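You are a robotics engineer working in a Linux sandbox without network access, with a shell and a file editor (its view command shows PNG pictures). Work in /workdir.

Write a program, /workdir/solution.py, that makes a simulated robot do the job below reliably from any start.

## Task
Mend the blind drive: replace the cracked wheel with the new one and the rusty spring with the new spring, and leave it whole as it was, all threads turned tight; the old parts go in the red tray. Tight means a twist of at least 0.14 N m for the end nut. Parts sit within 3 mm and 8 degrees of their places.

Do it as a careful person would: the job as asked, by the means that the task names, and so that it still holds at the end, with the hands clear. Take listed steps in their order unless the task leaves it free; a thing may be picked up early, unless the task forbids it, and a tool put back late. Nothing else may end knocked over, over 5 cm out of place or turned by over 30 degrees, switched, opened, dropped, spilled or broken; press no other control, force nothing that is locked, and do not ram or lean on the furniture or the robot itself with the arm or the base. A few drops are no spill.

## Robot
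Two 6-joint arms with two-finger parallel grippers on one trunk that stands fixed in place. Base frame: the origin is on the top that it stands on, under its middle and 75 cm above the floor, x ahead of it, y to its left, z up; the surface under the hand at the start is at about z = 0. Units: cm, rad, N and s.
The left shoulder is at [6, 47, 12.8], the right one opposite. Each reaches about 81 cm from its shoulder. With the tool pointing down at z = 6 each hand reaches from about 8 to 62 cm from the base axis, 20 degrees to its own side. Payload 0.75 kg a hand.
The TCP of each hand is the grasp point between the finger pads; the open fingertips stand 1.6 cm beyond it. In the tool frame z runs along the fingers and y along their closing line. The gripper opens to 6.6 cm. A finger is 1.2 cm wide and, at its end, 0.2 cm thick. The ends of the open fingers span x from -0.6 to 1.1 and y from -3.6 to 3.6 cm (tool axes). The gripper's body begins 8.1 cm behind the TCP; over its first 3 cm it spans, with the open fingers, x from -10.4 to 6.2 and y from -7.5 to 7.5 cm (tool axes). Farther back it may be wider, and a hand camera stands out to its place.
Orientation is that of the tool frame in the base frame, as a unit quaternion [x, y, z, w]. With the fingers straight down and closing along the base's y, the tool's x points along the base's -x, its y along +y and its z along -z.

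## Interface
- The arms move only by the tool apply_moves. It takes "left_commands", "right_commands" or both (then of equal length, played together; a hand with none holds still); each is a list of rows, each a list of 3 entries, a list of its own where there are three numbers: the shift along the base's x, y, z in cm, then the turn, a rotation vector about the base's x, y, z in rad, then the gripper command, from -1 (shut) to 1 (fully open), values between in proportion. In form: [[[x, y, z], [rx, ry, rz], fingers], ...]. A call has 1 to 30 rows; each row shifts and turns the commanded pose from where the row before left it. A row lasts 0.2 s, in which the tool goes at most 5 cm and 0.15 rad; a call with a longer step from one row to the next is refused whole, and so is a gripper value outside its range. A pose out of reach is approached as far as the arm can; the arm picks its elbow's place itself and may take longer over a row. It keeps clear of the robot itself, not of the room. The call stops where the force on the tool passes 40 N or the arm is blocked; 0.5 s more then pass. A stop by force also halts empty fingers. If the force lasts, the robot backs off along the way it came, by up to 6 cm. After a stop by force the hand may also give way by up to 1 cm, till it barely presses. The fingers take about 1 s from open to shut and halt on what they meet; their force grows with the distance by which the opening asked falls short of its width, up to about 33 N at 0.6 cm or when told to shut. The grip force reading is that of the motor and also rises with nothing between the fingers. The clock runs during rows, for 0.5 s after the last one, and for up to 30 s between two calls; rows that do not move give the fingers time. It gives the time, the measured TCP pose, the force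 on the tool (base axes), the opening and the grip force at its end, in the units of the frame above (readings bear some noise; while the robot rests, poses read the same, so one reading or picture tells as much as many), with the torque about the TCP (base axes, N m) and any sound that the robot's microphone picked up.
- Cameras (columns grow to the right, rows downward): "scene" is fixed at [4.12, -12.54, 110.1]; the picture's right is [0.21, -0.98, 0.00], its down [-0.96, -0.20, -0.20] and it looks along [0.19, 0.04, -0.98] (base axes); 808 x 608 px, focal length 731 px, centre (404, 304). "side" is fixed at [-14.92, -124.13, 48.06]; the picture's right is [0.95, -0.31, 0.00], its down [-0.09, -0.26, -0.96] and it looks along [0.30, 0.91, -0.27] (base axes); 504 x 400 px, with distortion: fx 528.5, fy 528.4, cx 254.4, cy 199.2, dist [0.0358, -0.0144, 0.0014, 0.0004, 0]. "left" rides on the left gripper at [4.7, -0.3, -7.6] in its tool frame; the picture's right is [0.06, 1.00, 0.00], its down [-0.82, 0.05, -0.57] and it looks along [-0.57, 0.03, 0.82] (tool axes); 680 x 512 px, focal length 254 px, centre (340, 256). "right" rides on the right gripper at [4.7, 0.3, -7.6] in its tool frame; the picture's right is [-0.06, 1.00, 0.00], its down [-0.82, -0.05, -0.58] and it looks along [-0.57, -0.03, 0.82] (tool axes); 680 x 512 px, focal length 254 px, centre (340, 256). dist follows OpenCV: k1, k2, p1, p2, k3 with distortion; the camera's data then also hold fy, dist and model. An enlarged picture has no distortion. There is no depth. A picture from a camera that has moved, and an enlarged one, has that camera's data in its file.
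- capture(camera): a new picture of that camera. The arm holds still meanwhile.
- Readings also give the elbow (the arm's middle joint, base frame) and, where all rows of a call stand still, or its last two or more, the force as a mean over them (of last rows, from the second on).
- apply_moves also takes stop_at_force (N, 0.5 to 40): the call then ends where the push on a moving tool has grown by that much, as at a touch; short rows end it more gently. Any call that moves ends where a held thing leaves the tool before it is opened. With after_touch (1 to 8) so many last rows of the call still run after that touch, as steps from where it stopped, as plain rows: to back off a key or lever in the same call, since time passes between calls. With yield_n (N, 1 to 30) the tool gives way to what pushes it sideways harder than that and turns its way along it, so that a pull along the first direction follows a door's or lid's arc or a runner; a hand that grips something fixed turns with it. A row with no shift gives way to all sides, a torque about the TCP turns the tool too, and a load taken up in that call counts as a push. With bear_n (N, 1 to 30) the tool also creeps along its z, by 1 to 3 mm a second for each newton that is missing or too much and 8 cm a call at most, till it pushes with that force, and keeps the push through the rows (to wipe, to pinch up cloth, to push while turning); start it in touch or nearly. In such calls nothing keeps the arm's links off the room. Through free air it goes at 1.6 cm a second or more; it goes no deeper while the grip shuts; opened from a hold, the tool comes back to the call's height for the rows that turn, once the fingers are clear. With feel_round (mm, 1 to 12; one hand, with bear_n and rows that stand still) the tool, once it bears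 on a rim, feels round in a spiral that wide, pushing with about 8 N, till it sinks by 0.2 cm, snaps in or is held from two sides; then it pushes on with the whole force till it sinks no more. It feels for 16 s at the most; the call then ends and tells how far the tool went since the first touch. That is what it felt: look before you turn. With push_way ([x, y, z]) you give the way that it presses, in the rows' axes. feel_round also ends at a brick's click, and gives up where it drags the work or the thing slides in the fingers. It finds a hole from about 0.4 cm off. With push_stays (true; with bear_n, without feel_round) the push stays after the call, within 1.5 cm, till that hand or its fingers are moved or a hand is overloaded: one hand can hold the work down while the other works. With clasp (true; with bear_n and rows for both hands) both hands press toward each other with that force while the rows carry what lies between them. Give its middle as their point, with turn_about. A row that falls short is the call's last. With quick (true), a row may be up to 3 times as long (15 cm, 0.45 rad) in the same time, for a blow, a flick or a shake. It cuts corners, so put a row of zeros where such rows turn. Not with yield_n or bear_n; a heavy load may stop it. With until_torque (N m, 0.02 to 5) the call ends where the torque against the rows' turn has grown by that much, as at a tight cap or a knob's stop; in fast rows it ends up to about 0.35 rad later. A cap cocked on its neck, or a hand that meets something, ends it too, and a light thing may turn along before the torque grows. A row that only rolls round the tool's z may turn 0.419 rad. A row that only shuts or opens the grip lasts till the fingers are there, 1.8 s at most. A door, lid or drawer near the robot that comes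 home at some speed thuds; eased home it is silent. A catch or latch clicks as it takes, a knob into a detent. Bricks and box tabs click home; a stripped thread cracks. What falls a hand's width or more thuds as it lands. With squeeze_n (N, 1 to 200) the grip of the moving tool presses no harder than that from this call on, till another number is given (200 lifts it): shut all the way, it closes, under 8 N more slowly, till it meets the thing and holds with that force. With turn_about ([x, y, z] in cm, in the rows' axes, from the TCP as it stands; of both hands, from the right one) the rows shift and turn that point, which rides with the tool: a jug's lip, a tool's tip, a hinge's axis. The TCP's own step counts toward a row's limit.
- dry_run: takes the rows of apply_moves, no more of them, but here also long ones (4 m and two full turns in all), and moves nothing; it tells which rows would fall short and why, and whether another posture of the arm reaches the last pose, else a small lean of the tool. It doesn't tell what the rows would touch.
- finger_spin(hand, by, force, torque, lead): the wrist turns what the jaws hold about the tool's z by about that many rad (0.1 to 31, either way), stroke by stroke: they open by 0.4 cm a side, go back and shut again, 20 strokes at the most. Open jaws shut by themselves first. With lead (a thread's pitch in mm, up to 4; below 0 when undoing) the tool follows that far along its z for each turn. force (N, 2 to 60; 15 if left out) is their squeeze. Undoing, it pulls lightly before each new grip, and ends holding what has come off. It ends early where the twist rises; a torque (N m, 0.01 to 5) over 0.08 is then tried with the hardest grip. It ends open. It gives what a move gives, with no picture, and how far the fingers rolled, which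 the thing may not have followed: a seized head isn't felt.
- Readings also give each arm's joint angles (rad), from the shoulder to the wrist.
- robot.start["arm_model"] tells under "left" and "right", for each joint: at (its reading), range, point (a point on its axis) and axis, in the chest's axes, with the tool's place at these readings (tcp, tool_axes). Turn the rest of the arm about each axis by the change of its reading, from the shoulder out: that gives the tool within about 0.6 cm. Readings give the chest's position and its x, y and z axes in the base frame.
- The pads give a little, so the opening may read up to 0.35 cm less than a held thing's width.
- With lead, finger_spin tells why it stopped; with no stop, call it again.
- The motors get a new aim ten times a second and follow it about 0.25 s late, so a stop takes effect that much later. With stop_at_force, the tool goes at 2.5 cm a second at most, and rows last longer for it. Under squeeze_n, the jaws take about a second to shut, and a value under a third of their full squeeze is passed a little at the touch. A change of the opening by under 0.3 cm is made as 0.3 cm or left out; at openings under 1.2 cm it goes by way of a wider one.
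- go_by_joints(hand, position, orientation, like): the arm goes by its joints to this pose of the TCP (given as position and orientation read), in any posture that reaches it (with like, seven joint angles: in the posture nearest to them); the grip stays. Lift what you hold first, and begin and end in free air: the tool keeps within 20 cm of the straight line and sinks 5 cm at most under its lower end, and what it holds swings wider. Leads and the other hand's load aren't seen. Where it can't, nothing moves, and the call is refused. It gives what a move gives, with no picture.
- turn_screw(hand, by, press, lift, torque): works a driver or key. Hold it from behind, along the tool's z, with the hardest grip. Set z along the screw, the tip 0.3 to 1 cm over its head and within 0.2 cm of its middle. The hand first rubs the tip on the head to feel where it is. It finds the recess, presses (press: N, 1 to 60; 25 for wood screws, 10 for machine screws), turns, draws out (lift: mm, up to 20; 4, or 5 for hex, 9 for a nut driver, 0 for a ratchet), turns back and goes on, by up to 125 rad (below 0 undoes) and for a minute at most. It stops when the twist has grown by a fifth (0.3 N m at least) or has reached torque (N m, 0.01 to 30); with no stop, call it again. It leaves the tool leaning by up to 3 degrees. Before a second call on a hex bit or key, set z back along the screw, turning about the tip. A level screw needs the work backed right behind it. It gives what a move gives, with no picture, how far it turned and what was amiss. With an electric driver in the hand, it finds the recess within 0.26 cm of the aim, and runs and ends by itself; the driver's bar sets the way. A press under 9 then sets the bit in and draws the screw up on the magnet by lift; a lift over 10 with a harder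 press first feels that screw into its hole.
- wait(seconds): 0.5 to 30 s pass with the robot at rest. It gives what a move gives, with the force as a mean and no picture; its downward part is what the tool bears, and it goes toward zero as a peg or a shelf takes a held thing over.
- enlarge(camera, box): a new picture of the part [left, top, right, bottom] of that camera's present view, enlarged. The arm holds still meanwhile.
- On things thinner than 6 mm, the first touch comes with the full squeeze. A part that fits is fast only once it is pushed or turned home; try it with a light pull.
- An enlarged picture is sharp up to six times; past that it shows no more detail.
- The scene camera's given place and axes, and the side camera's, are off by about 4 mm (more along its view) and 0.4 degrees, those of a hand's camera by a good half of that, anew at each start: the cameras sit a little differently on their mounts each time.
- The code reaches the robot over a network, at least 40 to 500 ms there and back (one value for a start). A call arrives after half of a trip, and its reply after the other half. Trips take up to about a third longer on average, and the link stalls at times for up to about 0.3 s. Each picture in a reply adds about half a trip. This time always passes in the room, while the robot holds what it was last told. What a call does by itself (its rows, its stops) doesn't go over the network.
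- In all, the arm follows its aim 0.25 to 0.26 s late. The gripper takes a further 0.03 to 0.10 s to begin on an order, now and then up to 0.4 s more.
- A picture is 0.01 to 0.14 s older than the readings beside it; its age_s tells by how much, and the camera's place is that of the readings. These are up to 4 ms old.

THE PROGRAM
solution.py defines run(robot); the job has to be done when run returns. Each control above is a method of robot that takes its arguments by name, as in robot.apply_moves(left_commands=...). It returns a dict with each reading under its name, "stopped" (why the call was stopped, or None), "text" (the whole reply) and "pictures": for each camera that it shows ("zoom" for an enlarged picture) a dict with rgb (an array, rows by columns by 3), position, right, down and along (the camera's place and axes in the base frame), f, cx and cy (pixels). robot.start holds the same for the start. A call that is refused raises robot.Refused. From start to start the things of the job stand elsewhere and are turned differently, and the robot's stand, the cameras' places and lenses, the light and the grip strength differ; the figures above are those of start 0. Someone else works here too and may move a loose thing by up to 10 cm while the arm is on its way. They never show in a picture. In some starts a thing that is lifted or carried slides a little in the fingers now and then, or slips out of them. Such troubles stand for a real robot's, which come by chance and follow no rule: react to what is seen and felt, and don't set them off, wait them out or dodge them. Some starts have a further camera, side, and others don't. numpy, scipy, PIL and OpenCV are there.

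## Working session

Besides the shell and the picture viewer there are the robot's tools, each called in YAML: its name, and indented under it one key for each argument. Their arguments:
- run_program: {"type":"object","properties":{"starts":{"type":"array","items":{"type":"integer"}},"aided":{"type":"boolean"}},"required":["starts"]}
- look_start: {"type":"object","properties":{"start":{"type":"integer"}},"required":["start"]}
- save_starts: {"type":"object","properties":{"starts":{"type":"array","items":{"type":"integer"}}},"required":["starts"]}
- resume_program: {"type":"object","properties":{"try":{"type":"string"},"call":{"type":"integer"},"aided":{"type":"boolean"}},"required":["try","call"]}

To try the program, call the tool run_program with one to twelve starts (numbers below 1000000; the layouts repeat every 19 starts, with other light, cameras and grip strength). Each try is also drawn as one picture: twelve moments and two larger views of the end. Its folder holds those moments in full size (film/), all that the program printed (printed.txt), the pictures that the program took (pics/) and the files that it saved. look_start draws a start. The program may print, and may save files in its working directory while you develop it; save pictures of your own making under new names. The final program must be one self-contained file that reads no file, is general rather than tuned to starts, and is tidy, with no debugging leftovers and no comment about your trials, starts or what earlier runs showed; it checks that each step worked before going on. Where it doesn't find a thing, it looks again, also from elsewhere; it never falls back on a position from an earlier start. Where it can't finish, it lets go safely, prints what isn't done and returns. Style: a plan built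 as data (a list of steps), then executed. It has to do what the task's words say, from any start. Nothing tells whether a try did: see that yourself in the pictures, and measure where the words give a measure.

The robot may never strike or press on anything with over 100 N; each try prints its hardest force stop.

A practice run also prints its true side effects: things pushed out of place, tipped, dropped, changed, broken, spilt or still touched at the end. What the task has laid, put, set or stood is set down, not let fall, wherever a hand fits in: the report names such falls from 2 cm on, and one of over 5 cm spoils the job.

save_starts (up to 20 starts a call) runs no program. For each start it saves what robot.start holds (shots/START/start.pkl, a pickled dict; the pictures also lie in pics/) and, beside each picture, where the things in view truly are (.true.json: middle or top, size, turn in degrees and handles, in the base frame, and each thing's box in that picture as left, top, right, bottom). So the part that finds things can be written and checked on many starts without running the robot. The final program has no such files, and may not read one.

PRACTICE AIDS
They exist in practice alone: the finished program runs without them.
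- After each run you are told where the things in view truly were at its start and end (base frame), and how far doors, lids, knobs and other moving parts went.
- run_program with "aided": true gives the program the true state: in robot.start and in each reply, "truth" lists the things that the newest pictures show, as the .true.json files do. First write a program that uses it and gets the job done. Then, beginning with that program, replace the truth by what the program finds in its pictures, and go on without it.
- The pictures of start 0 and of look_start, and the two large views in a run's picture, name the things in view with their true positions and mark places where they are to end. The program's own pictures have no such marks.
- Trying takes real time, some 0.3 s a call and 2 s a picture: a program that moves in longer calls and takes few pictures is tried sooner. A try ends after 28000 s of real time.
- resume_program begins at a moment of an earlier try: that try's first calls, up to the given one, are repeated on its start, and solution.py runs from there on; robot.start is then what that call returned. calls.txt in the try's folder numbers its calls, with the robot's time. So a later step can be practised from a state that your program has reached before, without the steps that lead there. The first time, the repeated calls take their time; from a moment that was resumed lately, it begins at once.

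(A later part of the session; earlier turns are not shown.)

```bash
cd /workdir; cat src/e_arm.py src/d_parts.py src/h_plan.py
```

```text
# ---------------------------------------------------------------- one arm

CRUISE = 16.5                       # height of the TCP at which any held part clears the pin
ROLL_LIMIT = 2.95
WRIST = np.array([0, 0, 20.0])      # from the TCP of a lowered hand to its wrist
REACH, NEAREST = 58.8, 18.5         # of the wrist from the shoulder, and from the shoulder's axis
INWARD_LIMIT = 1.33                 # how far the shoulder turns toward the trunk
LEEWAY = 1.2                        # how far the arm can go beyond what is planned with


class Trouble(Exception):
    """A step did not work out."""


class Arm:
    """Moves a hand to true poses in spite of soft, sticking joints and offset readings.

    Each joint rests below its aim by a sag and follows it only outside a band of friction.
    Both are learnt on the way, and every aim is set ahead by them.
    """

    def __init__(self, robot, side):
        self.robot, self.side = robot, side
        self.chain = Chain(robot.start, side)
        self.shoulder = self.chain.points[1]
        self.inward = -np.sign(self.shoulder[1])
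        self.offsets = np.zeros(6)                  # true joint angles less the read ones
        self.sag = np.array([0, -17, -8, 0, -2, 0]) * 1e-3
        self.band = np.array([6, 10.5, 8, 2, 2, 5]) * 1e-3
        self.play_cover = np.diag(np.array([1, 5, 4, 2, 3, 2, 1.5, 2.5, 2, 1, 1, 2]) * 1e-3) ** 2
        self.aim = None                             # commanded joint angles, while they are known
        self.asked = FULL_OPENING                   # commanded opening
        self.load = None                            # the part in the fingers
        self.note(robot.start)
        picture = Picture.of(robot.start['pictures'][side])
        self.lens = picture.focal, picture.centre + 0.5, picture.size
        self.told_mount = inv(picture.camera) @ self.hand
        fingers = picture.lock(finger_outline, [self.hand @ shift(z=z) for z in (-0.4, 0, 0.4)], 0.8,
                               (0.5, 0.5, 0.5, 0.004, 0.004, 0.004), (30, 30))
        self.mount = inv(picture.camera) @ (fingers.pose if fingers.support > 0.6 else self.hand)

    def note(self, reply):
        reading = {key[len(self.side) + 1:]: value for key, value in reply.items() if key.startswith(self.side + '_')}
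        read = pose(Rotation.from_quat(reading['orientation']).as_matrix(), reading['position'])
        self.joints = self.chain.solve(read, self.chain.joints_of(reading['joint angles']))
        self.opening, self.elbow = reading['opening'], np.array(reading['elbow'])
        self.twist, self.upthrust = read[:3, 2] @ reading['wrist_torque'], reading['wrist_force'][2]
        return reply

    @property
    def hand(self):
        return self.chain.place(self.joints + self.offsets)

    @property
    def camera(self):
        return self.hand @ inv(self.mount)

    def bodies(self):
        """Corners of boxes round the arm's links and its gripper."""
        cube = corners((-4, -4, -4), (4, 4, 4))
        pivots = [self.shoulder, self.elbow, apply(self.hand, -WRIST)]
        links = [np.vstack([start + cube, end + cube]) for start, end in zip(pivots, pivots[1:])]
        return links + [apply(self.hand, corners(*box)) for box in gripper_boxes(self.opening)]

    def bearing(self, wrists):
        """Distance from the shoulder's axis and inward angle of wrist places, each with its limit."""
        x, y, z = np.moveaxis(wrists - self.shoulder, -1, 0)
        radius = np.hypot(x, y)
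        return (radius, np.sqrt(np.maximum(REACH ** 2 - z ** 2, 0)),
                np.arctan2(self.inward * y, x), INWARD_LIMIT + self.offsets[0] - LEEWAY / radius)

    def spare(self, wrists):
        """How far these places of the wrist lie within the arm's range."""
        radius, reach, angle, limit = self.bearing(wrists)
        return np.min([reach - radius, radius - NEAREST, (limit - angle) * radius], 0)

    def raised(self, hand, height, margin=0.0):
        """A hand pose at another height, drawn sideways into the arm's range."""
        hand = shift(z=height - hand[2, 3]) @ hand
        wrist = apply(hand, -WRIST)
        radius, reach, angle, limit = self.bearing(wrist)
        radius = np.clip(radius, NEAREST, reach - margin)
        return shift(*(self.polar(radius, min(angle, limit)) - wrist)[:2]) @ hand

    def polar(self, radius, angle, height=0.0):
        return np.r_[self.shoulder[:2] + radius * np.array([np.cos(angle), self.inward * np.sin(angle)]), height]

    def facing(self, place, roll=0.0):
        """The lowered hand at a place, with its wrist rolled this far."""
        away = place - self.shoulder
        return pointing_down(place, np.arctan2(away[1], away[0]) + roll)

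    def joints_for(self, goal, near):
        """Read joint angles that truly give the goal, the wrist's roll kept within its range."""
        change = goal[:3, :3].T @ self.chain.place(near + self.offsets)[:3, :3]
        unroll = np.arctan2(change[1, 0] - change[0, 1], change[0, 0] + change[1, 1])
        joints = self.chain.solve(goal @ spin(unroll), near + self.offsets) - self.offsets
        joints[5] = np.clip((joints[5] + unroll + np.pi) % (2 * np.pi) - np.pi, -ROLL_LIMIT, ROLL_LIMIT)
        return joints

    def take_charge(self):
        """If the arm's aim is not known, give it an absolute one from which rows can be reckoned."""
        if self.aim is None:
            goal = self.chain.place(self.joints + self.sag)
            self.note(self.robot.go_by_joints(hand=self.side, position=goal[:3, 3].tolist(),
                                              orientation=Rotation.from_matrix(goal[:3, :3]).as_quat().tolist()))
            self.aim = self.chain.solve(goal, self.joints)

    def play(self, steps, **options):
        """Play shifts and turns as rows. Gives the reason if they were stopped, and then the aim is not known."""
        aim, self.aim = self.aim, None
        grip = min(2 * self.asked / FULL_OPENING - 1, 1)
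        rows = [[step[:3], step[3:], grip] for step in np.round(steps, 6).tolist()]
        for first in range(0, len(rows), 30):
            reply = self.note(self.robot.apply_moves(**{self.side + '_commands': rows[first:first + 30]}, **options))
            if reply['stopped']:
                return reply['stopped']
        self.aim = aim

    def steps_to(self, aims, turn_a_row=0.145):
        """Shifts and turns that take the aim through sets of joint angles."""
        frames = [self.chain.place(self.aim)]
        for aim in aims:
            way = self.chain.forward(aim)[1] @ (aim - self.aim)
            count = int(max(norm(way[:3]) / 4.5, norm(way[3:]) / turn_a_row)) + 1
            frames += [self.chain.place(joints) for joints in np.linspace(self.aim, aim, count + 1)[1:]]
            self.aim = aim
        return [gap(to, start) for start, to in zip(frames, frames[1:])]

    def move(self, *goals, pace=3.0, free=True):
        """Go through the goals in straight lines, by about pace cm a row. Not free: in touch with something."""
        self.take_charge()
        start = joints = self.joints
        push = np.clip(self.aim - joints - self.sag, -self.band, self.band)
        run, aims = np.zeros(6), []
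        for goal in goals:
            if self.spare(apply(goal, -WRIST)) < -LEEWAY:
                raise Trouble(f'the {self.side} arm does not reach so far')
            first, last = joints, self.joints_for(goal, joints)
            ends = [self.chain.place(np.r_[(end + self.offsets)[:5], 0]) for end in (first, last)]
            way = gap(*ends)
            count = int(1.3 * max(norm(way[:3]) / pace, norm(way[3:]) / 0.11, abs(last - first)[5] / 0.11)) + 1
            for share in np.arange(1, count + 1) / count:
                share -= 0.05 * np.sin(2 * np.pi * share)
                ahead = self.chain.solve(between(*ends, share), np.r_[(joints + self.offsets)[:5], 0]) - self.offsets
                ahead[5] = first[5] + (last - first)[5] * share
                step, joints = ahead - joints, ahead
                run = np.where(run * step > 0, run + step, step)
                push = np.clip(push + 10 * step, -self.band, self.band)
                aims.append(joints + self.sag + push)
        stopped = self.play(self.steps_to(aims + aims[-1:]))
        if stopped or norm(self.hand[:3, 3] - goals[-1][:3, 3]) > 2:
            self.aim = None
            raise Trouble(f"the {self.side} arm was stopped: {stopped or 'it fell short'}")
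        if free:
            self.learn_play(start, push, run)

    def learn_play(self, start, push, run):
        travel = norm((self.joints - start)[1:3])
        self.play_cover += np.diag(np.r_[np.array([0, 1, 1, 0, 0.3, 0]) * 0.015 * travel + 0.0007, [0.0003] * 6]) ** 2
        way, lag = np.sign(push), self.aim - self.joints
        surprise = lag - self.sag - way * self.band
        went = (abs(run) > 0.01) | ((self.joints - start) * way > 0.0015) | (surprise * way > 0)
        slid = went & (abs(push) >= self.band)
        if slid.any():
            spread = inv(self.chain.forward(self.joints)[1]) * [0.02, 0.02, 0.02, 0.003, 0.003, 0.003]
            noise = (spread @ spread.T + 0.0007 ** 2 * np.eye(6))[slid][:, slid]
            play, self.play_cover = kalman(np.r_[self.sag, self.band], self.play_cover,
                                           np.hstack([np.eye(6), np.diag(way)])[slid], surprise[slid], noise)
            self.sag, self.band = play[:6], np.clip(play[6:], 0.0005, 0.03)
        self.sag = np.clip(self.sag, lag - self.band - 0.003, lag + self.band + 0.003)

    def travel(self, goal):
        """Go to a pose, by way of the cruising height unless it is near."""
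        way = gap(goal, self.hand)
        far = norm(way[:2]) > 2 or norm(way[3:]) > 0.6
        low_ends = [end for end in (self.hand, goal) if far and end[2, 3] < CRUISE - 0.3]
        self.move(*[self.raised(end, CRUISE) for end in low_ends], goal)

    def approach(self, goal, heights):
        """Come down on a pose in ever shorter stages, each of which corrects the last."""
        stages = [shift(z=height) @ goal for height in heights]
        for stage in stages:
            self.move(stage, pace=0.8)
        for _ in range(3):
            if norm((stages[-1] - self.hand)[:3, 3] * [1, 1, 0.6]) > 0.11:
                self.move(stages[-1])

    def touch_down(self, goal, depth):
        """Go down from a pose, by so much at most, till the hand is held up. Tells whether it was."""
        for below in np.arange(0, depth + 0.6, 0.3):
            self.move(shift(z=-below) @ goal, pace=0.5, free=False)
            if self.hand[2, 3] > goal[2, 3] - below + 0.33:
                self.ease()
                return True
        return False

    def ease(self):
        """Stop pushing: aim at where the arm is."""
        self.take_charge()
        self.play(self.steps_to([self.joints + self.sag]))

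    def roll(self, angle, rise=0.0, turn_a_row=0.4, **options):
        """Roll the wrist while rising. Tells whether that was stopped."""
        self.take_charge()
        end = self.chain.solve(shift(z=rise) @ self.chain.place(self.aim), self.aim) + [0, 0, 0, 0, 0, angle]
        return bool(self.play(self.steps_to([end, end], turn_a_row), **options))

    def set_fingers(self, opening, **options):
        """Open to so many cm; 0 shuts."""
        self.asked = opening
        self.play(np.zeros((2, 6)), **options)

    def look(self, points=None):
        """A picture from the hand's camera, enlarged to just show the points if any are given."""
        if points is None:
            picture = Picture.of(self.robot.capture(camera=self.side)['pictures'][self.side])
        else:
            box = enlarged_box(apply(inv(self.camera), points), *self.lens)
            picture = Picture.of(self.robot.enlarge(camera=self.side, box=box)['pictures']['zoom'])
        self.joints = self.chain.solve(picture.camera @ self.told_mount, self.joints)
        picture.camera = self.camera
        return picture.without(*[apply(self.hand, body) for body in finger_bodies(self.opening)])

    def past_load(self, picture):
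        """The picture less what the held part covers."""
        return picture.without(apply(self.hand @ self.load.pose, self.load.shape.rims(0.1))) if self.load else picture

    def look_past_load(self, points=None):
        return self.past_load(self.look(points))


def enlarged_box(points, focal, centre, size, margin=10):
    """The part of a camera's view that holds points given in its frame."""
    pixels = centre + focal * points[:, :2] / np.maximum(points[:, 2:], 1)
    low, high = np.clip(pixels.min(0) - margin, 0, size), np.clip(pixels.max(0) + margin, 0, size)
    half = np.maximum((high - low) / 2, size / 12)
    middle = np.clip((low + high) / 2, half, size - half)
    return [int(value) for value in np.r_[middle - half, middle + half]]


class Calibration:
    """Keeps the block's pose, the joint offsets and the camera mounts in step with all views of the block."""

    def __init__(self, arms):
        self.arms, self.block = arms, None
        offsets, mount = np.radians([1.5, 1.5, 1.5, 4, 4, 3]), [0.04, 0.04, 0.05, 0.005, 0.005, 0.005]
        self.cover = np.diag(np.r_[0, 0, 0, np.tile(np.r_[offsets, mount], len(arms))] ** 2)
        self.last_joints = {arm.side: arm.joints for arm in arms}

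    def doubt_block(self, distance, angle):
        self.cover[:3, :3] += np.diag([distance, distance, angle]) ** 2

    def update(self, arm, fit):
        first = 3 + 12 * self.arms.index(arm)
        own, seen = np.r_[0:3, first:first + 12], inv(arm.camera) @ fit.pose
        travel = norm((arm.joints - self.last_joints[arm.side])[:5])
        self.last_joints[arm.side] = arm.joints
        self.cover[own[3:9], own[3:9]] += (0.0005 + 0.008 * travel) ** 2

        def varied(change):
            block = shift(*change[:2]) @ self.block @ spin(change[2])
            return block, arm.offsets + change[3:9], nudged(arm.mount, change[9:])

        def miss(change):
            block, offsets, mount = varied(change)
            return step_between(mount @ inv(arm.chain.place(arm.joints + offsets)) @ block, seen)

        noise = 4 * inv(fit.weight) + np.diag([0.01, 0.01, 0.02, 0.001, 0.001, 0.001]) ** 2
        change = np.zeros(len(self.cover))
        for _ in range(3):
            left, slope = miss(change[own]), np.zeros((6, len(change)))
            slope[:, own] = np.array([left - miss(change[own] + 1e-4 * axis) for axis in np.eye(15)]).T / 1e-4
            change, cover = kalman(0 * change, self.cover, slope, left + slope @ change, noise)
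        self.cover, self.block = cover, varied(change[own])[0]
        for each, step in zip(self.arms, change[3:].reshape(-1, 12)):
            each.offsets, each.mount = each.offsets + step[:6], nudged(each.mount, step[6:])
@dataclass(frozen=True)
class Shape:
    """A round part. All heights but the seat's are above its underside."""
    rings: tuple                    # sharp edges: radius, height and, if lobed, the lobes' depth
    tubes: tuple                    # solids: radius, low, high, bore
    width: float                    # between the fingers
    tip: float                      # height of the fingertips when it is held
    seat: float                     # height of its underside on the pin
    smooth: bool = True             # its walls have straight flanks
    coiled: bool = False            # its many like edges hide its tilt, and its place in the fingers
    run: float = 0.0                # how far it rises from its seat till it is off its thread

    @property
    def radius(self):
        return max(ring[0] for ring in self.rings)

    @property
    def height(self):
        return max(tube[2] for tube in self.tubes)

    @property
    def lobed(self):
        return any(len(ring) > 2 for ring in self.rings)

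    @property
    def hold(self):
        """Height of the TCP when it is held."""
        return self.tip + FINGER_END

    @property
    def landing(self):
        """Height at which it comes to rest when it is slid down the pin."""
        return self.seat + self.run

    def grasp(self, lean):
        """The hand's pose on it, leaning about the fingers' closing line."""
        pivot = shift(z=self.tip + 0.3 + 0.6 * abs(lean))
        return pivot @ pose(rot([0, lean, 0])) @ pointing_down((0, 0, FINGER_END - 0.3), 0)

    def rims(self, margin=0.0):
        return np.vstack([arc(self.radius + margin, z, count=12)[:, :3] for z in (-margin, self.height + margin)])

    def tubes_at(self, z):
        return [(radius, low + z, high + z, bore) for radius, low, high, bore in self.tubes]

    def outline(self, others=()):
        """Its outline, less what it hides of itself and what other tubes on its axis hide."""
        rings = [arc(*ring, count=60) if len(ring) == 2 else lobes(*ring) for ring in self.rings]

        def outline(eye):
            sides = [flanks(eye, radius + 0.02, low, high) for radius, low, high, _ in self.tubes if self.smooth]
            edges = np.vstack(rings + sides)
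            hidden = np.any([behind_tube(eye, edges[:, :3], *tube) for tube in [*self.tubes, *others]], 0)
            return edges[~hidden]

        return outline

    def skin(self, eye):
        """Points on the wall that faces the eye and on the top."""
        radius, low, high, bore = self.tubes[-1]
        facing = np.arctan2(eye[1], eye[0]) - 1
        walls = [arc(radius, z, start=facing, sweep=2, count=12) for z in np.linspace(low, high, 6)[1:-1]]
        return np.vstack(walls + [arc((radius + bore) / 2, high, count=24)])[:, :3]


WHEEL = Shape(((1.347, 2.6), (0.633, 2.6), (2.397, 1.0), (2.396, 0.054), (1.396, 1.135)),
              ((2.38, 0, 1, 0), (1.33, 1, 2.6, 0.63)), width=2.7, tip=1.35, seat=2.8)
SPRING = Shape(((0.877, 1.58), (0.677, 1.67), (0.882, 0.26)), ((0.88, 0.1, 1.6, 0.7),),
               width=1.7, tip=0.5, seat=5.35, coiled=True)
ADAPTER = Shape(((1.768, 3.5), (0.647, 3.5), (1.809, -0.02)), ((1.76, 0, 3.5, 0.65),),
                width=3.5, tip=2.0, seat=4.12, smooth=False)
COLLAR = Shape(((1.254, 0.9), (1.299, 0.823), (0.706, 0.89), (0.626, 0.805), (1.298, 0.03), (0.625, 0.07)),
               ((1.28, 0.06, 0.82, 0.64),), width=2.5, tip=0.2, seat=7.64)
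NUT = Shape(((0.429, 1.4), (1.313, 1.415, 0.075), (1.408, 0.085, 0.08)), ((1.25, 0, 1.4, 0.43),),
            width=2.7, tip=0.15, seat=8.62, smooth=False, run=0.76)
BARE_PIN = [(0.6, 0, PIN_STEP, 0), (0.42, PIN_STEP, PIN_TOP, 0), (2.85, 2.5, 3.95, 2.5)]

# Name, shape, whether it is brown or yellow, whether it is on the pin at first; from the bottom up.
PARTS = [('cracked wheel', WHEEL, True, True), ('new wheel', WHEEL, False, False),
         ('rusty spring', SPRING, True, True), ('new spring', SPRING, False, False),
         ('tube adapter', ADAPTER, False, True), ('brass collar', COLLAR, True, True), ('end nut', NUT, False, True)]
# ---------------------------------------------------------------- the job

PLAN = [
    ('end nut', 'table', 'undo the end nut and lay it aside'),
    ('brass collar', 'table', 'lay the brass collar aside'),
    ('tube adapter', 'table', 'lay the tube adapter aside'),
    ('rusty spring', 'tray', 'put the rusty spring in the tray'),
    ('cracked wheel', 'tray', 'put the cracked wheel in the tray'),
    ('new wheel', 'pin', 'fit the new wheel'),
    ('new spring', 'pin', 'fit the new spring'),
    ('tube adapter', 'pin', 'put the tube adapter back'),
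    ('brass collar', 'pin', 'put the brass collar back'),
    ('end nut', 'pin', 'put the end nut back'),
    ('end nut', 'tight', 'turn the end nut tight'),
]


def run(robot):
    fitter = Fitter(robot)
    for number, (name, goal, _) in enumerate(PLAN):
        try:
            fitter.carry_out(fitter.parts[name], goal)
        except Trouble as trouble:
            print(f"{trouble}. Not done: {'; '.join(words for _, _, words in PLAN[number:])}.")
            break
    else:
        print('The blind drive is mended.')
    try:
        fitter.stand_back()
    except (Trouble, robot.Refused) as trouble:
        print(f'The hands are not clear: {trouble}.')
```

```bash
cd /workdir; cat src/f_bench.py; cat src/c_block.py
```

```text
# ---------------------------------------------------------------- what is where

CELL = 0.4
AREA = grid(np.arange(6, 50, CELL), np.arange(-48, 52, CELL))      # the part of the table that the arms work on
LOOKOUTS = [(28, 0.3), (28, 1.0), (44, 1.0), (44, 0.45)]           # distance from the shoulder, angle inward
SLOPES = arc(0.22, 0, count=6)[:, :3]                               # tilts of a part that rests on the mat's edge
LEANS = (0, 0.15, -0.15, 0.3, -0.3, 0.5, -0.5)
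LEAN_GAIN = 6                       # how much farther a leaning hand reaches with ease


@dataclass(eq=False)
class Part:
    name: str
    shape: Shape
    warm: bool                      # brown or yellow, rather than grey or white
    place: str = 'unknown'          # or: pin, likely pin, hand, table, tray
    pose: np.ndarray = None         # in the frame of the block, of the hand, or else of the base
    offered: bool = False           # it was offered to the pin since it was last gripped
    tight: bool = False

    def reached(self, goal):
        return {'table': self.place in ('table', 'tray'), 'tray': self.place == 'tray', 'tight': self.tight,
                'pin': self.place == 'pin' and self.pose[2, 3] < self.shape.landing + 0.35}[goal]

    def looks_right(self, picture, fit, support):
        if fit.support < support:
            return False
        colours, seen = picture.colours(apply(fit.pose, self.shape.skin(picture.eye(fit.pose))))
        red, _, blue = colours[seen].sum(0)
        return seen.any() and (red > 1.08 * blue) == self.warm


def tray_in(picture, yaw):
    """The pose, turned within a right angle of yaw, at which the tray covers the most red; None if too little."""
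    colours, seen = picture.colours(AREA + [0, 0, MAT + TRAY_RIM - 0.4])
    votes = np.where(colours[..., 0] > 1.35 * colours[..., 1:].max(-1), 1, -1).astype(np.float32) * seen
    around, most, best = grid(*[np.arange(-21, 22) * CELL] * 2), 0.3, None
    for turn in yaw + np.arange(-30, 30) * np.pi / 60:
        stencil = np.clip((TRAY_HALF - abs(around @ rot([0, 0, turn]))[..., :2]).min(-1) / CELL + 0.5, 0, 1)
        shares = cv2.filter2D(votes, -1, stencil / stencil.sum(), borderType=cv2.BORDER_CONSTANT)
        if shares.max() > most:
            most, best = shares.max(), shift(*AREA.reshape(-1, 3)[shares.argmax(), :2], MAT) @ spin(turn)
    return best


def room_in(picture):
    """For each cell of the area, how far the plain ground reaches round it, and how far the green mat."""
    colours, seen = picture.colours(AREA + [0, 0, MAT])
    tone = cv2.GaussianBlur(np.log(colours + 15), (0, 0), 0.6)
    plain = cv2.morphologyEx(tone, cv2.MORPH_GRADIENT, np.ones((3, 3))).max(-1) < 0.2
    green = tone @ [-1, 2, -1] > 0.2
    return [cv2.distanceTransform(cells.astype(np.uint8), cv2.DIST_L2, 5) * CELL
            for cells in (seen & plain, green)]


def tiles(spacing):
    places = grid(np.arange(6 + spacing / 2, 48, spacing), np.arange(spacing / 2 - 46, 50, spacing))
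    return [shift(x, y, MAT) for x, y, _ in places.reshape(-1, 3)]


class Bench:
    """What is known of the things on the table, and the looks that keep it up to date."""

    def __init__(self, robot):
        self.robot = robot
        self.arms = [Arm(robot, side) for side in ('left', 'right')]
        self.calibration = Calibration(self.arms)
        self.introduced = set()                     # the arms that have seen the block where it now stands
        self.active = set(self.arms)                # the arms that are not at home
        self.tray, self.tray_known = spin(np.pi / 2), False
        self.misses = []                            # parts, each with a place where a hand did not find it
        self.bad_spots = []                         # places where a part could not be set down
        self.parts = {name: Part(name, shape, warm, *(('pin', shift(z=shape.seat)) if fitted else ()))
                      for name, shape, warm, fitted in PARTS}

    @property
    def block(self):
        return self.calibration.block

    def at(self, *places):
        return [part for part in self.parts.values() if part.place in places]

    def nearest_arm(self, frame):
        return max(self.arms, key=lambda arm: arm.spare(frame[:3, 3] + WRIST))

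    def pin_tubes(self):
        """The solids on the pin's axis, in the block's frame."""
        return [tube for part in self.at('pin', 'likely pin') for tube in part.shape.tubes_at(part.pose[2, 3])]

    def in_tray(self, places):
        return (abs(apply(inv(self.tray), places)[..., :2]) < TRAY_HALF).all(-1)

    def obstacles(self, skip):
        loose = [apply(part.pose, part.shape.rims()) for part in self.at('table', 'tray') if part is not skip]
        return np.vstack([TRUNK_POINTS, apply(self.block, BLOCK_POINTS), apply(self.tray, TRAY_POINTS), *loose])

    def hand_for(self, arm, part, frame):
        """The hand pose for a part at frame that is in range and clear of things, with little roll or lean."""
        grasps = [inv(part.pose)] if part is arm.load else [part.shape.grasp(lean) for lean in LEANS]
        obstacles, boxes = self.obstacles(part), gripper_boxes(part.shape.width + 1.4)

        def merit(hand):
            points = apply(inv(hand), obstacles)
            clear = min(norm(points - np.clip(points, *box), axis=1).min() for box in boxes)
            roll = step_between(arm.facing(apply(hand, -WRIST)), hand)[5]
            return (min(clear, 2) + 4 * min(arm.spare(apply(hand, -WRIST)), 0)
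                    - 0.3 * abs(roll) - 8 * lean_of(inv(frame) @ hand))

        return max((frame @ spin(step * np.pi / 6) @ grasp for step in range(12) for grasp in grasps), key=merit)

    # ------------------------------------------------------------ taking turns

    def send_home(self, but=None):
        for arm in self.arms:
            if arm in self.active and arm is not but:
                arm.travel(arm.facing(arm.polar(22, 0.15, 21)))
                self.active.remove(arm)

    def call_up(self, arm):
        """Give an arm the table to itself."""
        self.send_home(but=arm)
        self.active.add(arm)

    def use(self, arm):
        """Call up an arm and see that it is calibrated on the block."""
        if self.block is None:
            self.find_block()
        self.call_up(arm)
        if arm not in self.introduced:
            arm.travel(arm.raised(arm.facing(self.block[:3, 3]), 19.6, 3))
            turns = [flip + turn for flip in (0, np.pi) for turn in (-0.1, -0.05, 0, 0.05, 0.1)]
            guesses = [shift(z=z) @ self.block @ spin(turn) for turn in turns for z in (-1, 0, 1)]
            self.take_bearings(arm, arm.look(), guesses, 5)
            self.see_block(arm)
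            self.introduced.add(arm)

    # ------------------------------------------------------------ searching the whole area

    def scene(self, points=None):
        """A picture from the scene camera, enlarged to just show the points if any are given."""
        if points is None:
            return Picture.of(self.robot.capture(camera='scene')['pictures']['scene'])
        whole = Picture.of(self.robot.start['pictures']['scene'])
        box = enlarged_box(apply(inv(whole.camera), points), whole.focal, whole.centre, whole.size)
        return Picture.of(self.robot.enlarge(camera='scene', box=box)['pictures']['zoom'])

    def viewpoints(self):
        """The scene camera, then each hand's at its lookouts; with each, the regions that it shows well."""
        self.send_home()
        yield self.scene, [corners((9, low, 0), (45, high, 3)) for low, high in ((-2, 46), (-42, 6))]
        for arm, (distance, angle) in product(self.arms, LOOKOUTS):
            self.call_up(arm)
            arm.travel(arm.facing(arm.polar(distance, angle, 22)))
            yield arm.look_past_load, [arm.polar(distance, angle) + corners((-12, -12, 0), (12, 12, 3))]

    def find_block(self):
        for look, _ in self.viewpoints():
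            picture = look()
            spacing = np.clip(0.16 * picture.camera[2, 3], 6, 14)
            guesses = [tile @ spin(step * np.pi / 24) for tile in tiles(spacing) for step in range(48)]
            fits = picture.search(block_outline(self.pin_tubes()), guesses, 0.6 * spacing, (2, 2, 1, .05, .05, .1), 20)
            if fits and fits[0].support > 0.7 and fits[0].count > 200:
                self.calibration.block = shift(z=MAT - fits[0].pose[2, 3]) @ upright(fits[0].pose)
                self.calibration.doubt_block(1, 0.05)
                return
        raise Trouble('the block is nowhere to be seen')

    def find_tray(self):
        for look, _ in self.viewpoints():
            if self.note_tray(look()):
                return
        raise Trouble('the tray is nowhere to be seen')

    def note_tray(self, picture):
        tray = tray_in(picture, rotvec(self.tray[:3, :3])[2])
        self.tray_known = tray is not None
        if self.tray_known:
            for part in self.at('tray'):
                part.pose = tray @ inv(self.tray) @ part.pose
            self.tray = tray
        return self.tray_known

    def sightings(self, picture, part):
        """Poses at which a picture may show a part: within reach, and where no other thing is known to be."""
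        known = [apply(other.pose, other.shape.rims(0.2)) for other in self.at('table', 'tray')]
        picture = picture.without(*known, *[apply(self.block, body) for body in BLOCK_BODIES])
        fits = picture.coarser(16, AREA.mean((0, 1))).search(part.shape.outline(), tiles(5), 3,
                                                             (1, 1, 0.3, 0.15, 0.15, 0.001), 30)
        poses = []
        for fit in fits:
            place = fit.pose[:3, 3]
            if (fit.count > 70 and part.looks_right(picture, fit, 0.45)
                    and self.nearest_arm(fit.pose).spare(place + WRIST + [0, 0, 6]) > -LEAN_GAIN
                    and sum(missed is part and norm(at - place) < 2 for missed, at in self.misses) < 2
                    and all(norm(other[:3, 3] - place) > 2 for other in poses)):
                poses.append(upright(fit.pose))
        return poses[:4]

    def find_part(self, part):
        """Search for a part. A sighting counts only if an enlarged picture bears it out."""
        for look, regions in self.viewpoints():
            for frame in (frame for region in regions for frame in self.sightings(look(region), part)):
                if self.measure(look(apply(frame, part.shape.rims(1))), part, [frame], SLOPES, 0.8) is not None:
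                    part.place, part.pose = 'table', frame
                    return
        raise Trouble(f'the {part.name} is nowhere to be seen')

    def free_spot(self, part, holder, taker):
        """A plain place, well away from all else, where one arm can put a part and it or the other can take it."""
        places, radius = AREA + [0, 0, MAT], part.shape.radius
        clear = cKDTree(self.obstacles(part)[:, :2]).query(AREA[..., :2])[0] - radius
        from_pin = norm(places - self.block[:3, 3], axis=-1)
        spare = {arm: arm.spare(places + WRIST + [0, 0, 6]) for arm in self.arms}
        allowed = ((clear > 2) & (from_pin > 9) & (spare[holder] > 0) & (spare[taker] > 1 - LEAN_GAIN)
                   & (AREA[..., 0] < 38) & (abs(AREA[..., 1]) < 38) & ~self.in_tray(places))
        for spot in self.bad_spots:
            allowed &= norm(places - spot, axis=-1) > 4
        in_the_way = sum(np.clip(spare[arm] + 8, 0, 4) for arm in self.arms if arm not in (holder, taker))
        merit = (np.minimum(clear, 5) + np.minimum(spare[holder], 2) + np.minimum(spare[taker], 2)
                 - 0.7 * in_the_way - 0.1 * from_pin)
        for wanted, hindrance in ((2.0, 3), (1.0, np.inf)):
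            room, mat = room_in(self.scene().without(*[body for arm in self.arms for body in arm.bodies()]))
            fits = allowed & (room > radius + wanted) & (in_the_way < hindrance)
            if fits.any():
                return places[fits][(merit + np.minimum(room, 5) + 0.8 * np.minimum(mat, 6))[fits].argmax()]
            self.send_home()
        raise Trouble(f'there is no room for the {part.name}')

    # ------------------------------------------------------------ close looks

    def take_bearings(self, arm, picture, guesses, reach):
        """Fit the block in a hand's picture and correct the calibration by it."""
        fit = arm.past_load(picture).lock(block_outline(self.pin_tubes()), guesses, reach,
                                          (2, 2, 2, 0.1, 0.1, 0.1), (11, 40))
        if fit.support < 0.5 or fit.count < 100:
            self.calibration.block, self.introduced = None, set()
            raise Trouble('the block is not where it was')
        if abs(step_between(self.block, fit.pose)[5]) > np.pi / 2:
            self.calibration.block = self.block @ spin(np.pi)
        self.calibration.update(arm, fit)

    def see_block(self, arm):
        """Take bearings from an enlarged picture of the block, which also shows any held part."""
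        points = [apply(self.block, body) for body in BLOCK_BODIES]
        held = [apply(arm.hand @ arm.load.pose, arm.load.shape.rims(0.4))] if arm.load else []
        picture = arm.look(np.vstack(points + held))
        self.take_bearings(arm, picture, [self.block @ spin(turn) for turn in (-0.05, 0, 0.05)], 1.5)
        picture.camera = arm.camera
        return picture

    def see_guard(self, arm):
        """Tells whether the chain guard lies in its place."""
        picture = arm.look_past_load(apply(self.block, BLOCK_BODIES[1])).coarser(40, self.block[:3, 3])
        fit = picture.fit(guard_outline, self.block, (5, 4, 3, 2), (0.05, 0.05, 0.03, 0.003, 0.003, 0.003))
        return fit.support > 0.6

    @staticmethod
    def measure(picture, part, frames, tilts, reach, others=(), give=0.08):
        """The pose of a part that lies within reach of one of the frames, or None.

        Its tilt is theirs, give or take so much, unless one of the further tilts fits clearly better.
        """
        shape = part.shape
        turns, turn = (np.arange(8) * np.pi / 40, 0.3) if shape.lobed else ([0], 0.001)

        def best_fit(tilts, give):
            guesses = [frame @ pose(rot(tilt)) @ spin(angle) for frame, tilt, angle in product(frames, tilts, turns)]
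            return picture.lock(shape.outline(others), guesses, reach, (0.5, 0.5, 0.5, give, give, turn), (25, 55))

        fit = best_fit([np.zeros(3)], 0.01 if shape.coiled else give)
        if len(tilts) and not shape.coiled:
            tilted = best_fit(tilts, 0.08)
            fit = tilted if tilted.count > 1.15 * fit.count else fit
        return fit.pose if fit.count > 30 and part.looks_right(picture, fit, 0.48) else None

    def see_on_pin(self, arm, part, rises=(0,)):
        """Look at the block and measure a part on top of its stack. Tells whether the part is there."""
        self.calibration.doubt_block(0.15, 0.01)
        picture, height = self.see_block(arm), part.pose[2, 3]
        others = [(radius, low - height, high - height, bore) for radius, low, high, bore in BARE_PIN]
        frames = [self.block @ shift(z=rise) @ upright(part.pose) for rise in rises]
        seen = self.measure(picture, part, frames, [], 0.3, others)
        if seen is None or norm((inv(self.block) @ seen)[:2, 3]) > 0.4:
            part.place = 'likely pin'
            return False
        part.place, part.pose = 'pin', inv(self.block) @ seen
        return True

    def see_in_hand(self, arm):
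        """Look at the block and measure how the held part sits in the fingers."""
        part, picture = arm.load, self.see_block(arm)
        if part.shape.coiled:
            return
        closing_line = inv(part.pose)[:3, 1]
        seen = self.measure(picture, part, [arm.hand @ shift(z=slide) @ part.pose for slide in (0, 0.5)],
                            [-0.2 * closing_line, 0.2 * closing_line], 0.6)
        if seen is None:
            raise Trouble('it is not seen in the fingers')
        part.pose = inv(arm.hand) @ seen

    def inspect(self, arm, part):
        """Measure a loose part from just above it. Tells whether it is there."""
        self.use(arm)
        arm.asked = FULL_OPENING
        arm.travel(arm.raised(self.hand_for(arm, part, upright(part.pose)), 7.0))
        picture = arm.look(apply(part.pose, part.shape.rims(2.5)))
        seen = self.measure(picture, part, [upright(part.pose)], SLOPES, 2.5, give=0.015)
        if seen is None:
            part.place = 'unknown'
            self.misses.append((part, part.pose[:3, 3]))
            return False
        part.place = 'tray' if self.in_tray(seen[:3, 3]) else 'table'
        part.pose = seen if tilt_of(seen) > 0.09 else upright(seen)
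        return True
# ---------------------------------------------------------------- shapes

MAT = 0.6                           # thickness of the mat
PIN_TOP, PIN_STEP = 10.28, 8.4      # the pin is threaded and thinner between these heights
FINGER_END = 1.63                   # how far the fingertips stand beyond the TCP
FULL_OPENING = 6.6


def guard_outline(_eye):
    return np.vstack([arc(2.844, 3.914, count=120), arc(2.5, 3.914, count=120)])


def plate_edges():
    """Edges of the steel bracket on the block and of the chain guard."""
    edges = [line((-2.2, -3.594, 2.46), (2.2, -3.594, 2.46), 0.2), guard_outline(None)[::3]]
    edges += [line((-3.6, y, 4.458), (3.6, y, 4.458)) for y in (4.125, 4.389)]
    for side in (-1, 1):
        x = 3.587 * side
        edges += [line((x, -2.2, 2.46), (x, -0.9, 2.46), 0.15), line((x, 0.9, 2.46), (x, 4.1, 2.46), 0.2),
                  line((x, 4.125, 2.6), (x, 4.125, 4.5), 0.2),
                  arc(1.444, 2.46, (2.143 * side, -2.15), (side - 3) * np.pi / 4, np.pi / 2, 10),
                  line((5.776 * side, -0.8, 2.428), (5.776 * side, 0.8, 2.428), 0.12)]
        edges += [line((3.7 * side, y, 2.428), (5.72 * side, y, 2.428), 0.15) for y in (-0.795, 0.795)]
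    return np.vstack(edges + [arc(0.304, PIN_TOP, count=20)])


def block_outline(tubes):
    """Outline of the block, less what the tubes (radius, low, high) on its pin hide."""
    fixed, half, height, rounding = plate_edges(), (7.0, 5.0), 2.19, 0.254

    def outline(eye):
        edges = [fixed]
        for axis in (0, 1):
            for side in (-1, 1):
                outside = side * eye[axis] > half[axis]
                middle = np.array([half[axis] - rounding, rounding if outside else height - rounding])
                out, z = middle + rounding * unit(np.array([side * eye[axis], eye[2]]) - middle)[::-1] * [1, -1]
                ends = [(side * out, end, z) if axis == 0 else (end, side * out, z)
                        for end in (0.4 - half[1 - axis], half[1 - axis] - 0.4)]
                edges.append(line(*ends, 0.4))
        edges = np.vstack(edges)
        points = edges[:, :3]
        hidden = behind_box(eye, points, (-3.57, 4.2, 2.2), (3.57, 4.35, 4.37))
        for tube in [(2.75, 2.5, 3.9, 2.65), (0.55, 2.5, 8.7), *tubes]:
            hidden |= behind_tube(eye, points, *tube)
        return edges[~hidden]

    return outline


BLOCK_BODIES = [corners((-7, -5, 0), (7, 5, 2.5)), corners((-3.6, -3, 2), (3.6, 4.4, 4.5)),
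                corners((-1.8, -1.8, 4), (1.8, 1.8, PIN_TOP))]
BLOCK_POINTS = np.vstack([grid(np.linspace(-7, 7, 11), np.linspace(-5, 5, 8)).reshape(-1, 3) + [0, 0, 2.4],
                          line((-3.6, 4.3, 4.5), (3.6, 4.3, 4.5), 1)[:, :3], arc(2.85, 4, count=12)[:, :3],
                          *[arc(1.5, z, count=8)[:, :3] for z in (6, 8, PIN_TOP)]])
TRAY_HALF, TRAY_FLOOR, TRAY_RIM = np.array([6.5, 5.0]), 0.4, 2.2
TRAY_POINTS = np.array([point for point in grid(*np.linspace(0.3 - TRAY_HALF, TRAY_HALF - 0.3, 11).T).reshape(-1, 3)
                        if (abs(point[:2]) > TRAY_HALF - 0.4).any()]) + [0, 0, TRAY_RIM]
TRUNK_POINTS = np.vstack([arc(5.5 if z < 12 else 2.5, z, count=16)[:, :3] for z in range(2, 40, 2)])

# Sharp edges of the open finger on the tool's +y side, and the corners of its whole body.
FINGER_EDGES = [((0.83, 3.3, 1.628), (-0.116, 3.3, 1.632), 0.08), ((-0.116, 3.3, 1.632), (-1.204, 3.295, -4.8), 0.25),
                ((0.458, 3.308, -0.521), (-0.557, 3.312, -5.76), 0.25),
                ((0.458, 3.308, -0.521), (1.599, 3.298, -4.69), 0.25),
                ((0.934, 3.598, 1.3), (2.356, 4.793, -4.2), 0.25)]
FINGER_BODY = np.array([(0.95, 3.25, 1.72), (-0.2, 3.25, 1.72), (0.95, 3.65, 1.72), (-1.3, 3.25, -4.8),
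                        (2.5, 3.25, -4.2), (2.5, 5.0, -4.2), (-1.3, 7.0, -4.8), (2.5, 7.0, -4.8)])


def finger_outline(_eye):
    return np.vstack([line(np.multiply(start, mirror), np.multiply(end, mirror), step)
                      for mirror in ((1, 1, 1), (1, -1, 1)) for start, end, step in FINGER_EDGES])


def finger_bodies(opening):
    body = FINGER_BODY - [0, (FULL_OPENING - opening) / 2, 0]
    return [body, body * [1, -1, 1]]


def gripper_boxes(opening):
    """Boxes, by their opposite corners in the tool's frame, that hold the fingers and the gripper's body."""
    slices = [(-0.7, 1.3, 1.0, 0.3, FINGER_END), (-0.9, 1.8, 2.0, -1.5, 0.3), (-1.3, 2.5, 4.0, -8.1, -1.5)]
    return [((back, -opening / 2 - side, root), (front, opening / 2 + side, end))
            for back, front, side, root, end in slices] + [((-10.4, -7.5, -20), (6.2, 7.5, -8.1))]
```

```bash
cd /workdir; cat ex9.py; echo ------; cat ex8.py; echo ------; cat devkit.py; ls runs; ls runs/* | head -60
```

```text
def things(x):
    if isinstance(x,dict):
        if 'name' in x and 'centre' in x: yield x
        else:
            for v in x.values(): yield from things(v)
    elif isinstance(x,(list,tuple)):
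        for v in x: yield from things(v)
def run(robot):
    F=restore('/workdir/runs/016_start28/s187.pkl',robot); robot=F.robot; a=F.arms[0]; w=F.parts['cracked wheel']
    def truth(tag):
        r=robot.capture(camera=a.side); T={t['name']:t for t in things(r.get('truth'))}
        say(tag,[(n[:7],T[n]['centre'],T[n]['yaw'],T[n]['tilt']) for n in('chain guard','cracked wheel') if n in T],robot.last['left_wrist_force'],'hand',(inv(F.block)@a.hand)[:3,3])
        return 'chain guard' in T and T['chain guard']['centre'][2]>4.2
    F.look_down_pin(a,w,0.0)
    for k,mode in enumerate(['high','low','side+','side-','highsoft']*7):
        try:
            dz={'high':.35,'low':-.3,'highsoft':.35}.get(mode,.1)
            F.grip(a,w,F.over_pin(a,2.8+WHEEL.hold+dz,0),(2.2,1,.3,0) if k==0 else (.3,0),6 if 'soft' in mode else 20)
            h=(inv(F.block)@a.hand)[:3,3]
            F.take_up(a,w,F.block@shift(z=2.8))
            aside={'side+':(.15,.1),'side-':(-.15,-.1)}.get(mode,(0,0))
            if 'side' in mode: a.move(F.on_axis(a,2.8,aside),free=False)
            a.move(F.on_axis(a,4.7,aside),pace=.05,free=False)
            if truth('%s grip %s'%(mode,h-[0,0,2.8+WHEEL.hold])):
                robot.wait(seconds=6)
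                if truth('   CLING; waited'):
                    a.move(F.on_axis(a,4.7,(-2*aside[0],-2*aside[1])),pace=.05,free=False); truth('   recentred')
            a.touch_down(F.on_axis(a,2.95),.3); F.release(a,'pin',shift(z=2.8))
            if k%5==4: F.see_block(a)
        except Exception as e: say('error',repr(e)); a.set_fingers(4.1); a.load=None
------
def things(x):
    if isinstance(x,dict):
        if 'name' in x and 'centre' in x: yield x
        else:
            for v in x.values(): yield from things(v)
    elif isinstance(x,(list,tuple)):
        for v in x: yield from things(v)
def run(robot):
    F=restore('/workdir/runs/016_start28/s187.pkl',robot); robot=F.robot; a=F.arms[0]; w=F.parts['cracked wheel']
    def truth(tag):
        r=robot.capture(camera=a.side); T={t['name']:t for t in things(r.get('truth'))}
        say(tag,[(n[:7],T[n]['centre'][2],T[n]['yaw'],T[n]['tilt']) for n in('chain guard','cracked wheel') if n in T],robot.last['left_wrist_force'])
    F.look_down_pin(a,w,0.0)
    for k,mode in enumerate(['slow','twist','spin','soft','fast','quicktwist']*5):
        try:
            r0={'twist':-.7,'spin':-2,'quicktwist':-.7}.get(mode,0)
            a.roll(r0-a.joints[5])
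            F.grip(a,w,F.over_pin(a,2.8+WHEEL.hold,r0),(2.2,1,.3,0) if k==0 else (.3,0),6 if mode=='soft' else 20)
            F.take_up(a,w,F.block@shift(z=2.8))
            if mode in('slow','soft'): a.move(F.on_axis(a,4.4),pace=.04,free=False)
            if mode=='fast': a.move(F.on_axis(a,4.4),pace=1,free=False)
            if mode=='twist': a.roll(1.4,2.0,.05)
            if mode=='spin': a.roll(4,2.0,.14)
            if mode=='quicktwist': a.roll(1.4,2.0,.3)
            truth(mode)
            a.touch_down(F.on_axis(a,2.9),.3); F.release(a,'pin',shift(z=2.8))
            if k%6==5: F.see_block(a)
        except Exception as e: say('error',repr(e)); a.set_fingers(4.1); a.load=None
------
import pickle,os,time
np.set_printoptions(suppress=True,linewidth=200,precision=2)
def things(x):
    if isinstance(x,dict):
        if 'name' in x and 'centre' in x: yield x
        else:
            for v in x.values(): yield from things(v)
    elif isinstance(x,(list,tuple)):
        for v in x: yield from things(v)
class Recorder:
    def __init__(s,robot,first=0):
        s.robot,s.start,s.Refused,s.n,s.log,s.t=robot,robot.start,robot.Refused,first,[],0
    def __getattr__(s,name):
        if name.startswith('__') or name=='robot': raise AttributeError(name)
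        def call(**k):
            r=getattr(s.robot,name)(**k); s.n+=1; s.t=r.get('time_s',s.t); s.last=r if 'stopped' in r and 'left_opening' in r else getattr(s,'last',None)
            s.log.append((s.n,name,k,{a:b for a,b in r.items() if a!='pictures'}))
            with open('log.pkl','ab') as f: pickle.dump(s.log[-1],f)
            if r.get('truth') and name in('capture','enlarge'): trace('      truth',' | '.join('%s %s y%.0f t%.0f'%(t['name'].split()[-1] if t['name'][0] not in 'nr' else t['name'][0]+t['name'].split()[-1],np.round(t['centre'],1).tolist(),t['yaw'],t['tilt']) for t in {t['name']:t for t in things(r['truth'])}.values() if t['name'].split()[-1] in('block','guard','wheel','spring','adapter','collar','nut')))
            if r.get('stopped'): print('   STOP',s.n,r['stopped'])
            return r
        return call
    def __reduce__(s): return (dict,())
DEV=dict(views=0,robot=None,quiet=False)
def say(*a):
    r=DEV['robot']; print('[%d %.0fs]'%(r.n,r.t),*a,flush=True)
def trace(*a):
    with open('trace.txt','a') as f: print('[%d]'%DEV['robot'].n,*a,file=f)
def keep(tag,pic,**more):
    DEV['views']+=1
    pickle.dump(dict(tag=tag,jpg=cv2.imencode('.png',pic.rgb)[1],focal=pic.focal,centre=pic.centre,camera=pic.camera,open=cv2.imencode('.png',pic.open)[1],call=DEV['robot'].n,**more),open('v%03d.pkl'%DEV['views'],'wb'))
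class _P(pickle.Pickler):
    def reducer_override(s,o):
        if isinstance(o,type) and globals().get(o.__name__) is o and o.__module__ not in('builtins','numpy') and not o.__module__.startswith(('scipy','itertools')): return (eval,('CLASSES[%r]'%o.__name__,))
        if isinstance(o,Shape): return (eval,('CLASSES[%r]'%[k for k in('WHEEL','SPRING','ADAPTER','COLLAR','NUT') if globals()[k] is o][0],))
        return NotImplemented
def save(fitter):
    _P(open('s%d.pkl'%fitter.robot.n,'wb')).dump(dict(F=fitter,scene=fitter.robot.start['pictures']['scene']))
def restore(path,robot=None):
    import builtins; builtins.CLASSES=globals(); S=pickle.load(open(path,'rb'))
    if robot is None: return S
    F=S['F']; F.robot=DEV['robot']=Recorder(robot,int(path.split('/s')[-1][:-4])); F.robot.start=dict(robot.start,pictures=dict(scene=S['scene']))
    for a in F.arms: a.robot=F.robot
    return F
MM=np.array([10,10,10,57.3,57.3,57.3])
def hook(cls,name):
    def deco(f):
        old=getattr(cls,name); setattr(cls,name,lambda s,*a,**k:f(old,s,*a,**k)); return f
    return deco
@hook(Arm,'move')
def _(old,a,*g,**k):
    try: old(a,*g,**k)
    finally: trace(a.side[0],'move',g[-1][:3,3],'' if k.get('free',True) else 'touch','miss',(gap(a.hand,g[-1])*MM).round(1),'F',np.array(a.robot.last[a.side+'_wrist_force']).round(),'open',a.opening)
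@hook(Arm,'roll')
def _(old,a,angle,*g,**k):
    h=a.hand; r=old(a,angle,*g,**k); trace(a.side[0],'roll %.2f'%angle,'to %.3f'%a.joints[5],'went',(gap(a.hand,h)*10)[:3].round(1),'twist %.3f'%a.twist,'F',np.array(a.robot.last[a.side+'_wrist_force']).round(),'open',a.opening,r); return r
@hook(Arm,'set_fingers')
def _(old,a,*g,**k):
    old(a,*g,**k); trace(a.side[0],'fingers',g,a.opening)
@hook(Picture,'lock')
def _(old,p,outline,guesses,*a):
    f=old(p,outline,guesses,*a)
    if DEV['robot'] is not None and outline is not finger_outline:
        import sys; who=sys._getframe(2); who=who.f_back if who.f_code.co_name=='best_fit' else who; part=who.f_locals.get('part'); tag=(part.name+' '+who.f_back.f_code.co_name) if part else 'block'
        g=min(guesses,key=lambda g:norm(step_between(g,f.pose)*[1,1,1,9,9,9]))
        trace('   see',tag,'%.2f %d'%(f.support,f.count),'at',f.pose[:3,3],'tilt',np.degrees(f.pose[:2,2]).round(1),'off',(gap(f.pose@shift(z=0 if part else 10),g@shift(z=0 if part else 10))*MM).round(1))
        keep(tag,p,pose=f.pose,guesses=guesses,edges=outline(p.eye(f.pose)),support=f.support)
    return f
@hook(Picture,'fit')
def _(old,p,outline,guess,*a):
    f=old(p,outline,guess,*a)
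    if outline is guard_outline and DEV['robot'] is not None:
        trace('   see guard %.2f %d'%(f.support,f.count),(gap(f.pose,guess)*MM).round(1)); keep('guard',p,pose=f.pose,edges=outline(None),support=f.support)
    return f
@hook(Fitter,'advance')
def _(old,F,part,goal):
    save(F); trace('=====',part.name,part.place,'->',goal); say(part.name,part.place,'->',goal); old(F,part,goal)
@hook(Bench,'note_tray')
def _(old,F,p):
    r=old(F,p); trace('   tray',r,F.tray[:3,3],np.degrees(rotvec(F.tray[:3,:3])[2]).round()); keep('tray',p,pose=F.tray,edges=np.c_[TRAY_POINTS,np.tile([1,0,0],(len(TRAY_POINTS),1))],support=r); return r
@hook(Bench,'free_spot')
def _(old,F,*a):
    r=old(F,*a); trace('   spot',r); return r
@hook(Bench,'__init__')
def _(old,F,robot):
    DEV['robot']=None; old(F,Recorder(robot)); DEV['robot']=F.robot
002_start0
003_start0
004_start0
005_start0
006_start0
007_start0
008_start0
009_start0
010_start0
011_start1
011_start4
012_start4
013_start19
013_start22
014_start2
014_start22
015_start20
015_start26
015_start38
015_start47
016_start24
016_start28
016_start29
016_start41
016_start45
016_start57
017_start28
018_start28
019_start101
019_start122
019_start144
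019_start164
019_start184
019_start204
019_start224
019_start244
019_start264
019_start284
019_start306
019_start327
runs/002_start0:
calls.txt
film
film.png
pics
printed.txt
solution.py

runs/003_start0:
calls.txt
film
film.png
pics
printed.txt
solution.py

runs/004_start0:
calls.txt
film
film.png
pics
printed.txt
solution.py
v001.pkl
v002.pkl
v003.pkl
v004.pkl
v005.pkl
v006.pkl
v007.pkl
v008.pkl
v009.pkl
v010.pkl
v011.pkl
v012.pkl
v013.pkl
v014.pkl
v015.pkl
v016.pkl
v017.pkl
v018.pkl
v019.pkl
v020.pkl
v021.pkl
v022.pkl
v023.pkl
v024.pkl
v025.pkl
v026.pkl

runs/005_start0:
calls.txt
film
film.png
log.pkl
pics
printed.txt
solution.py

runs/006_start0:
```

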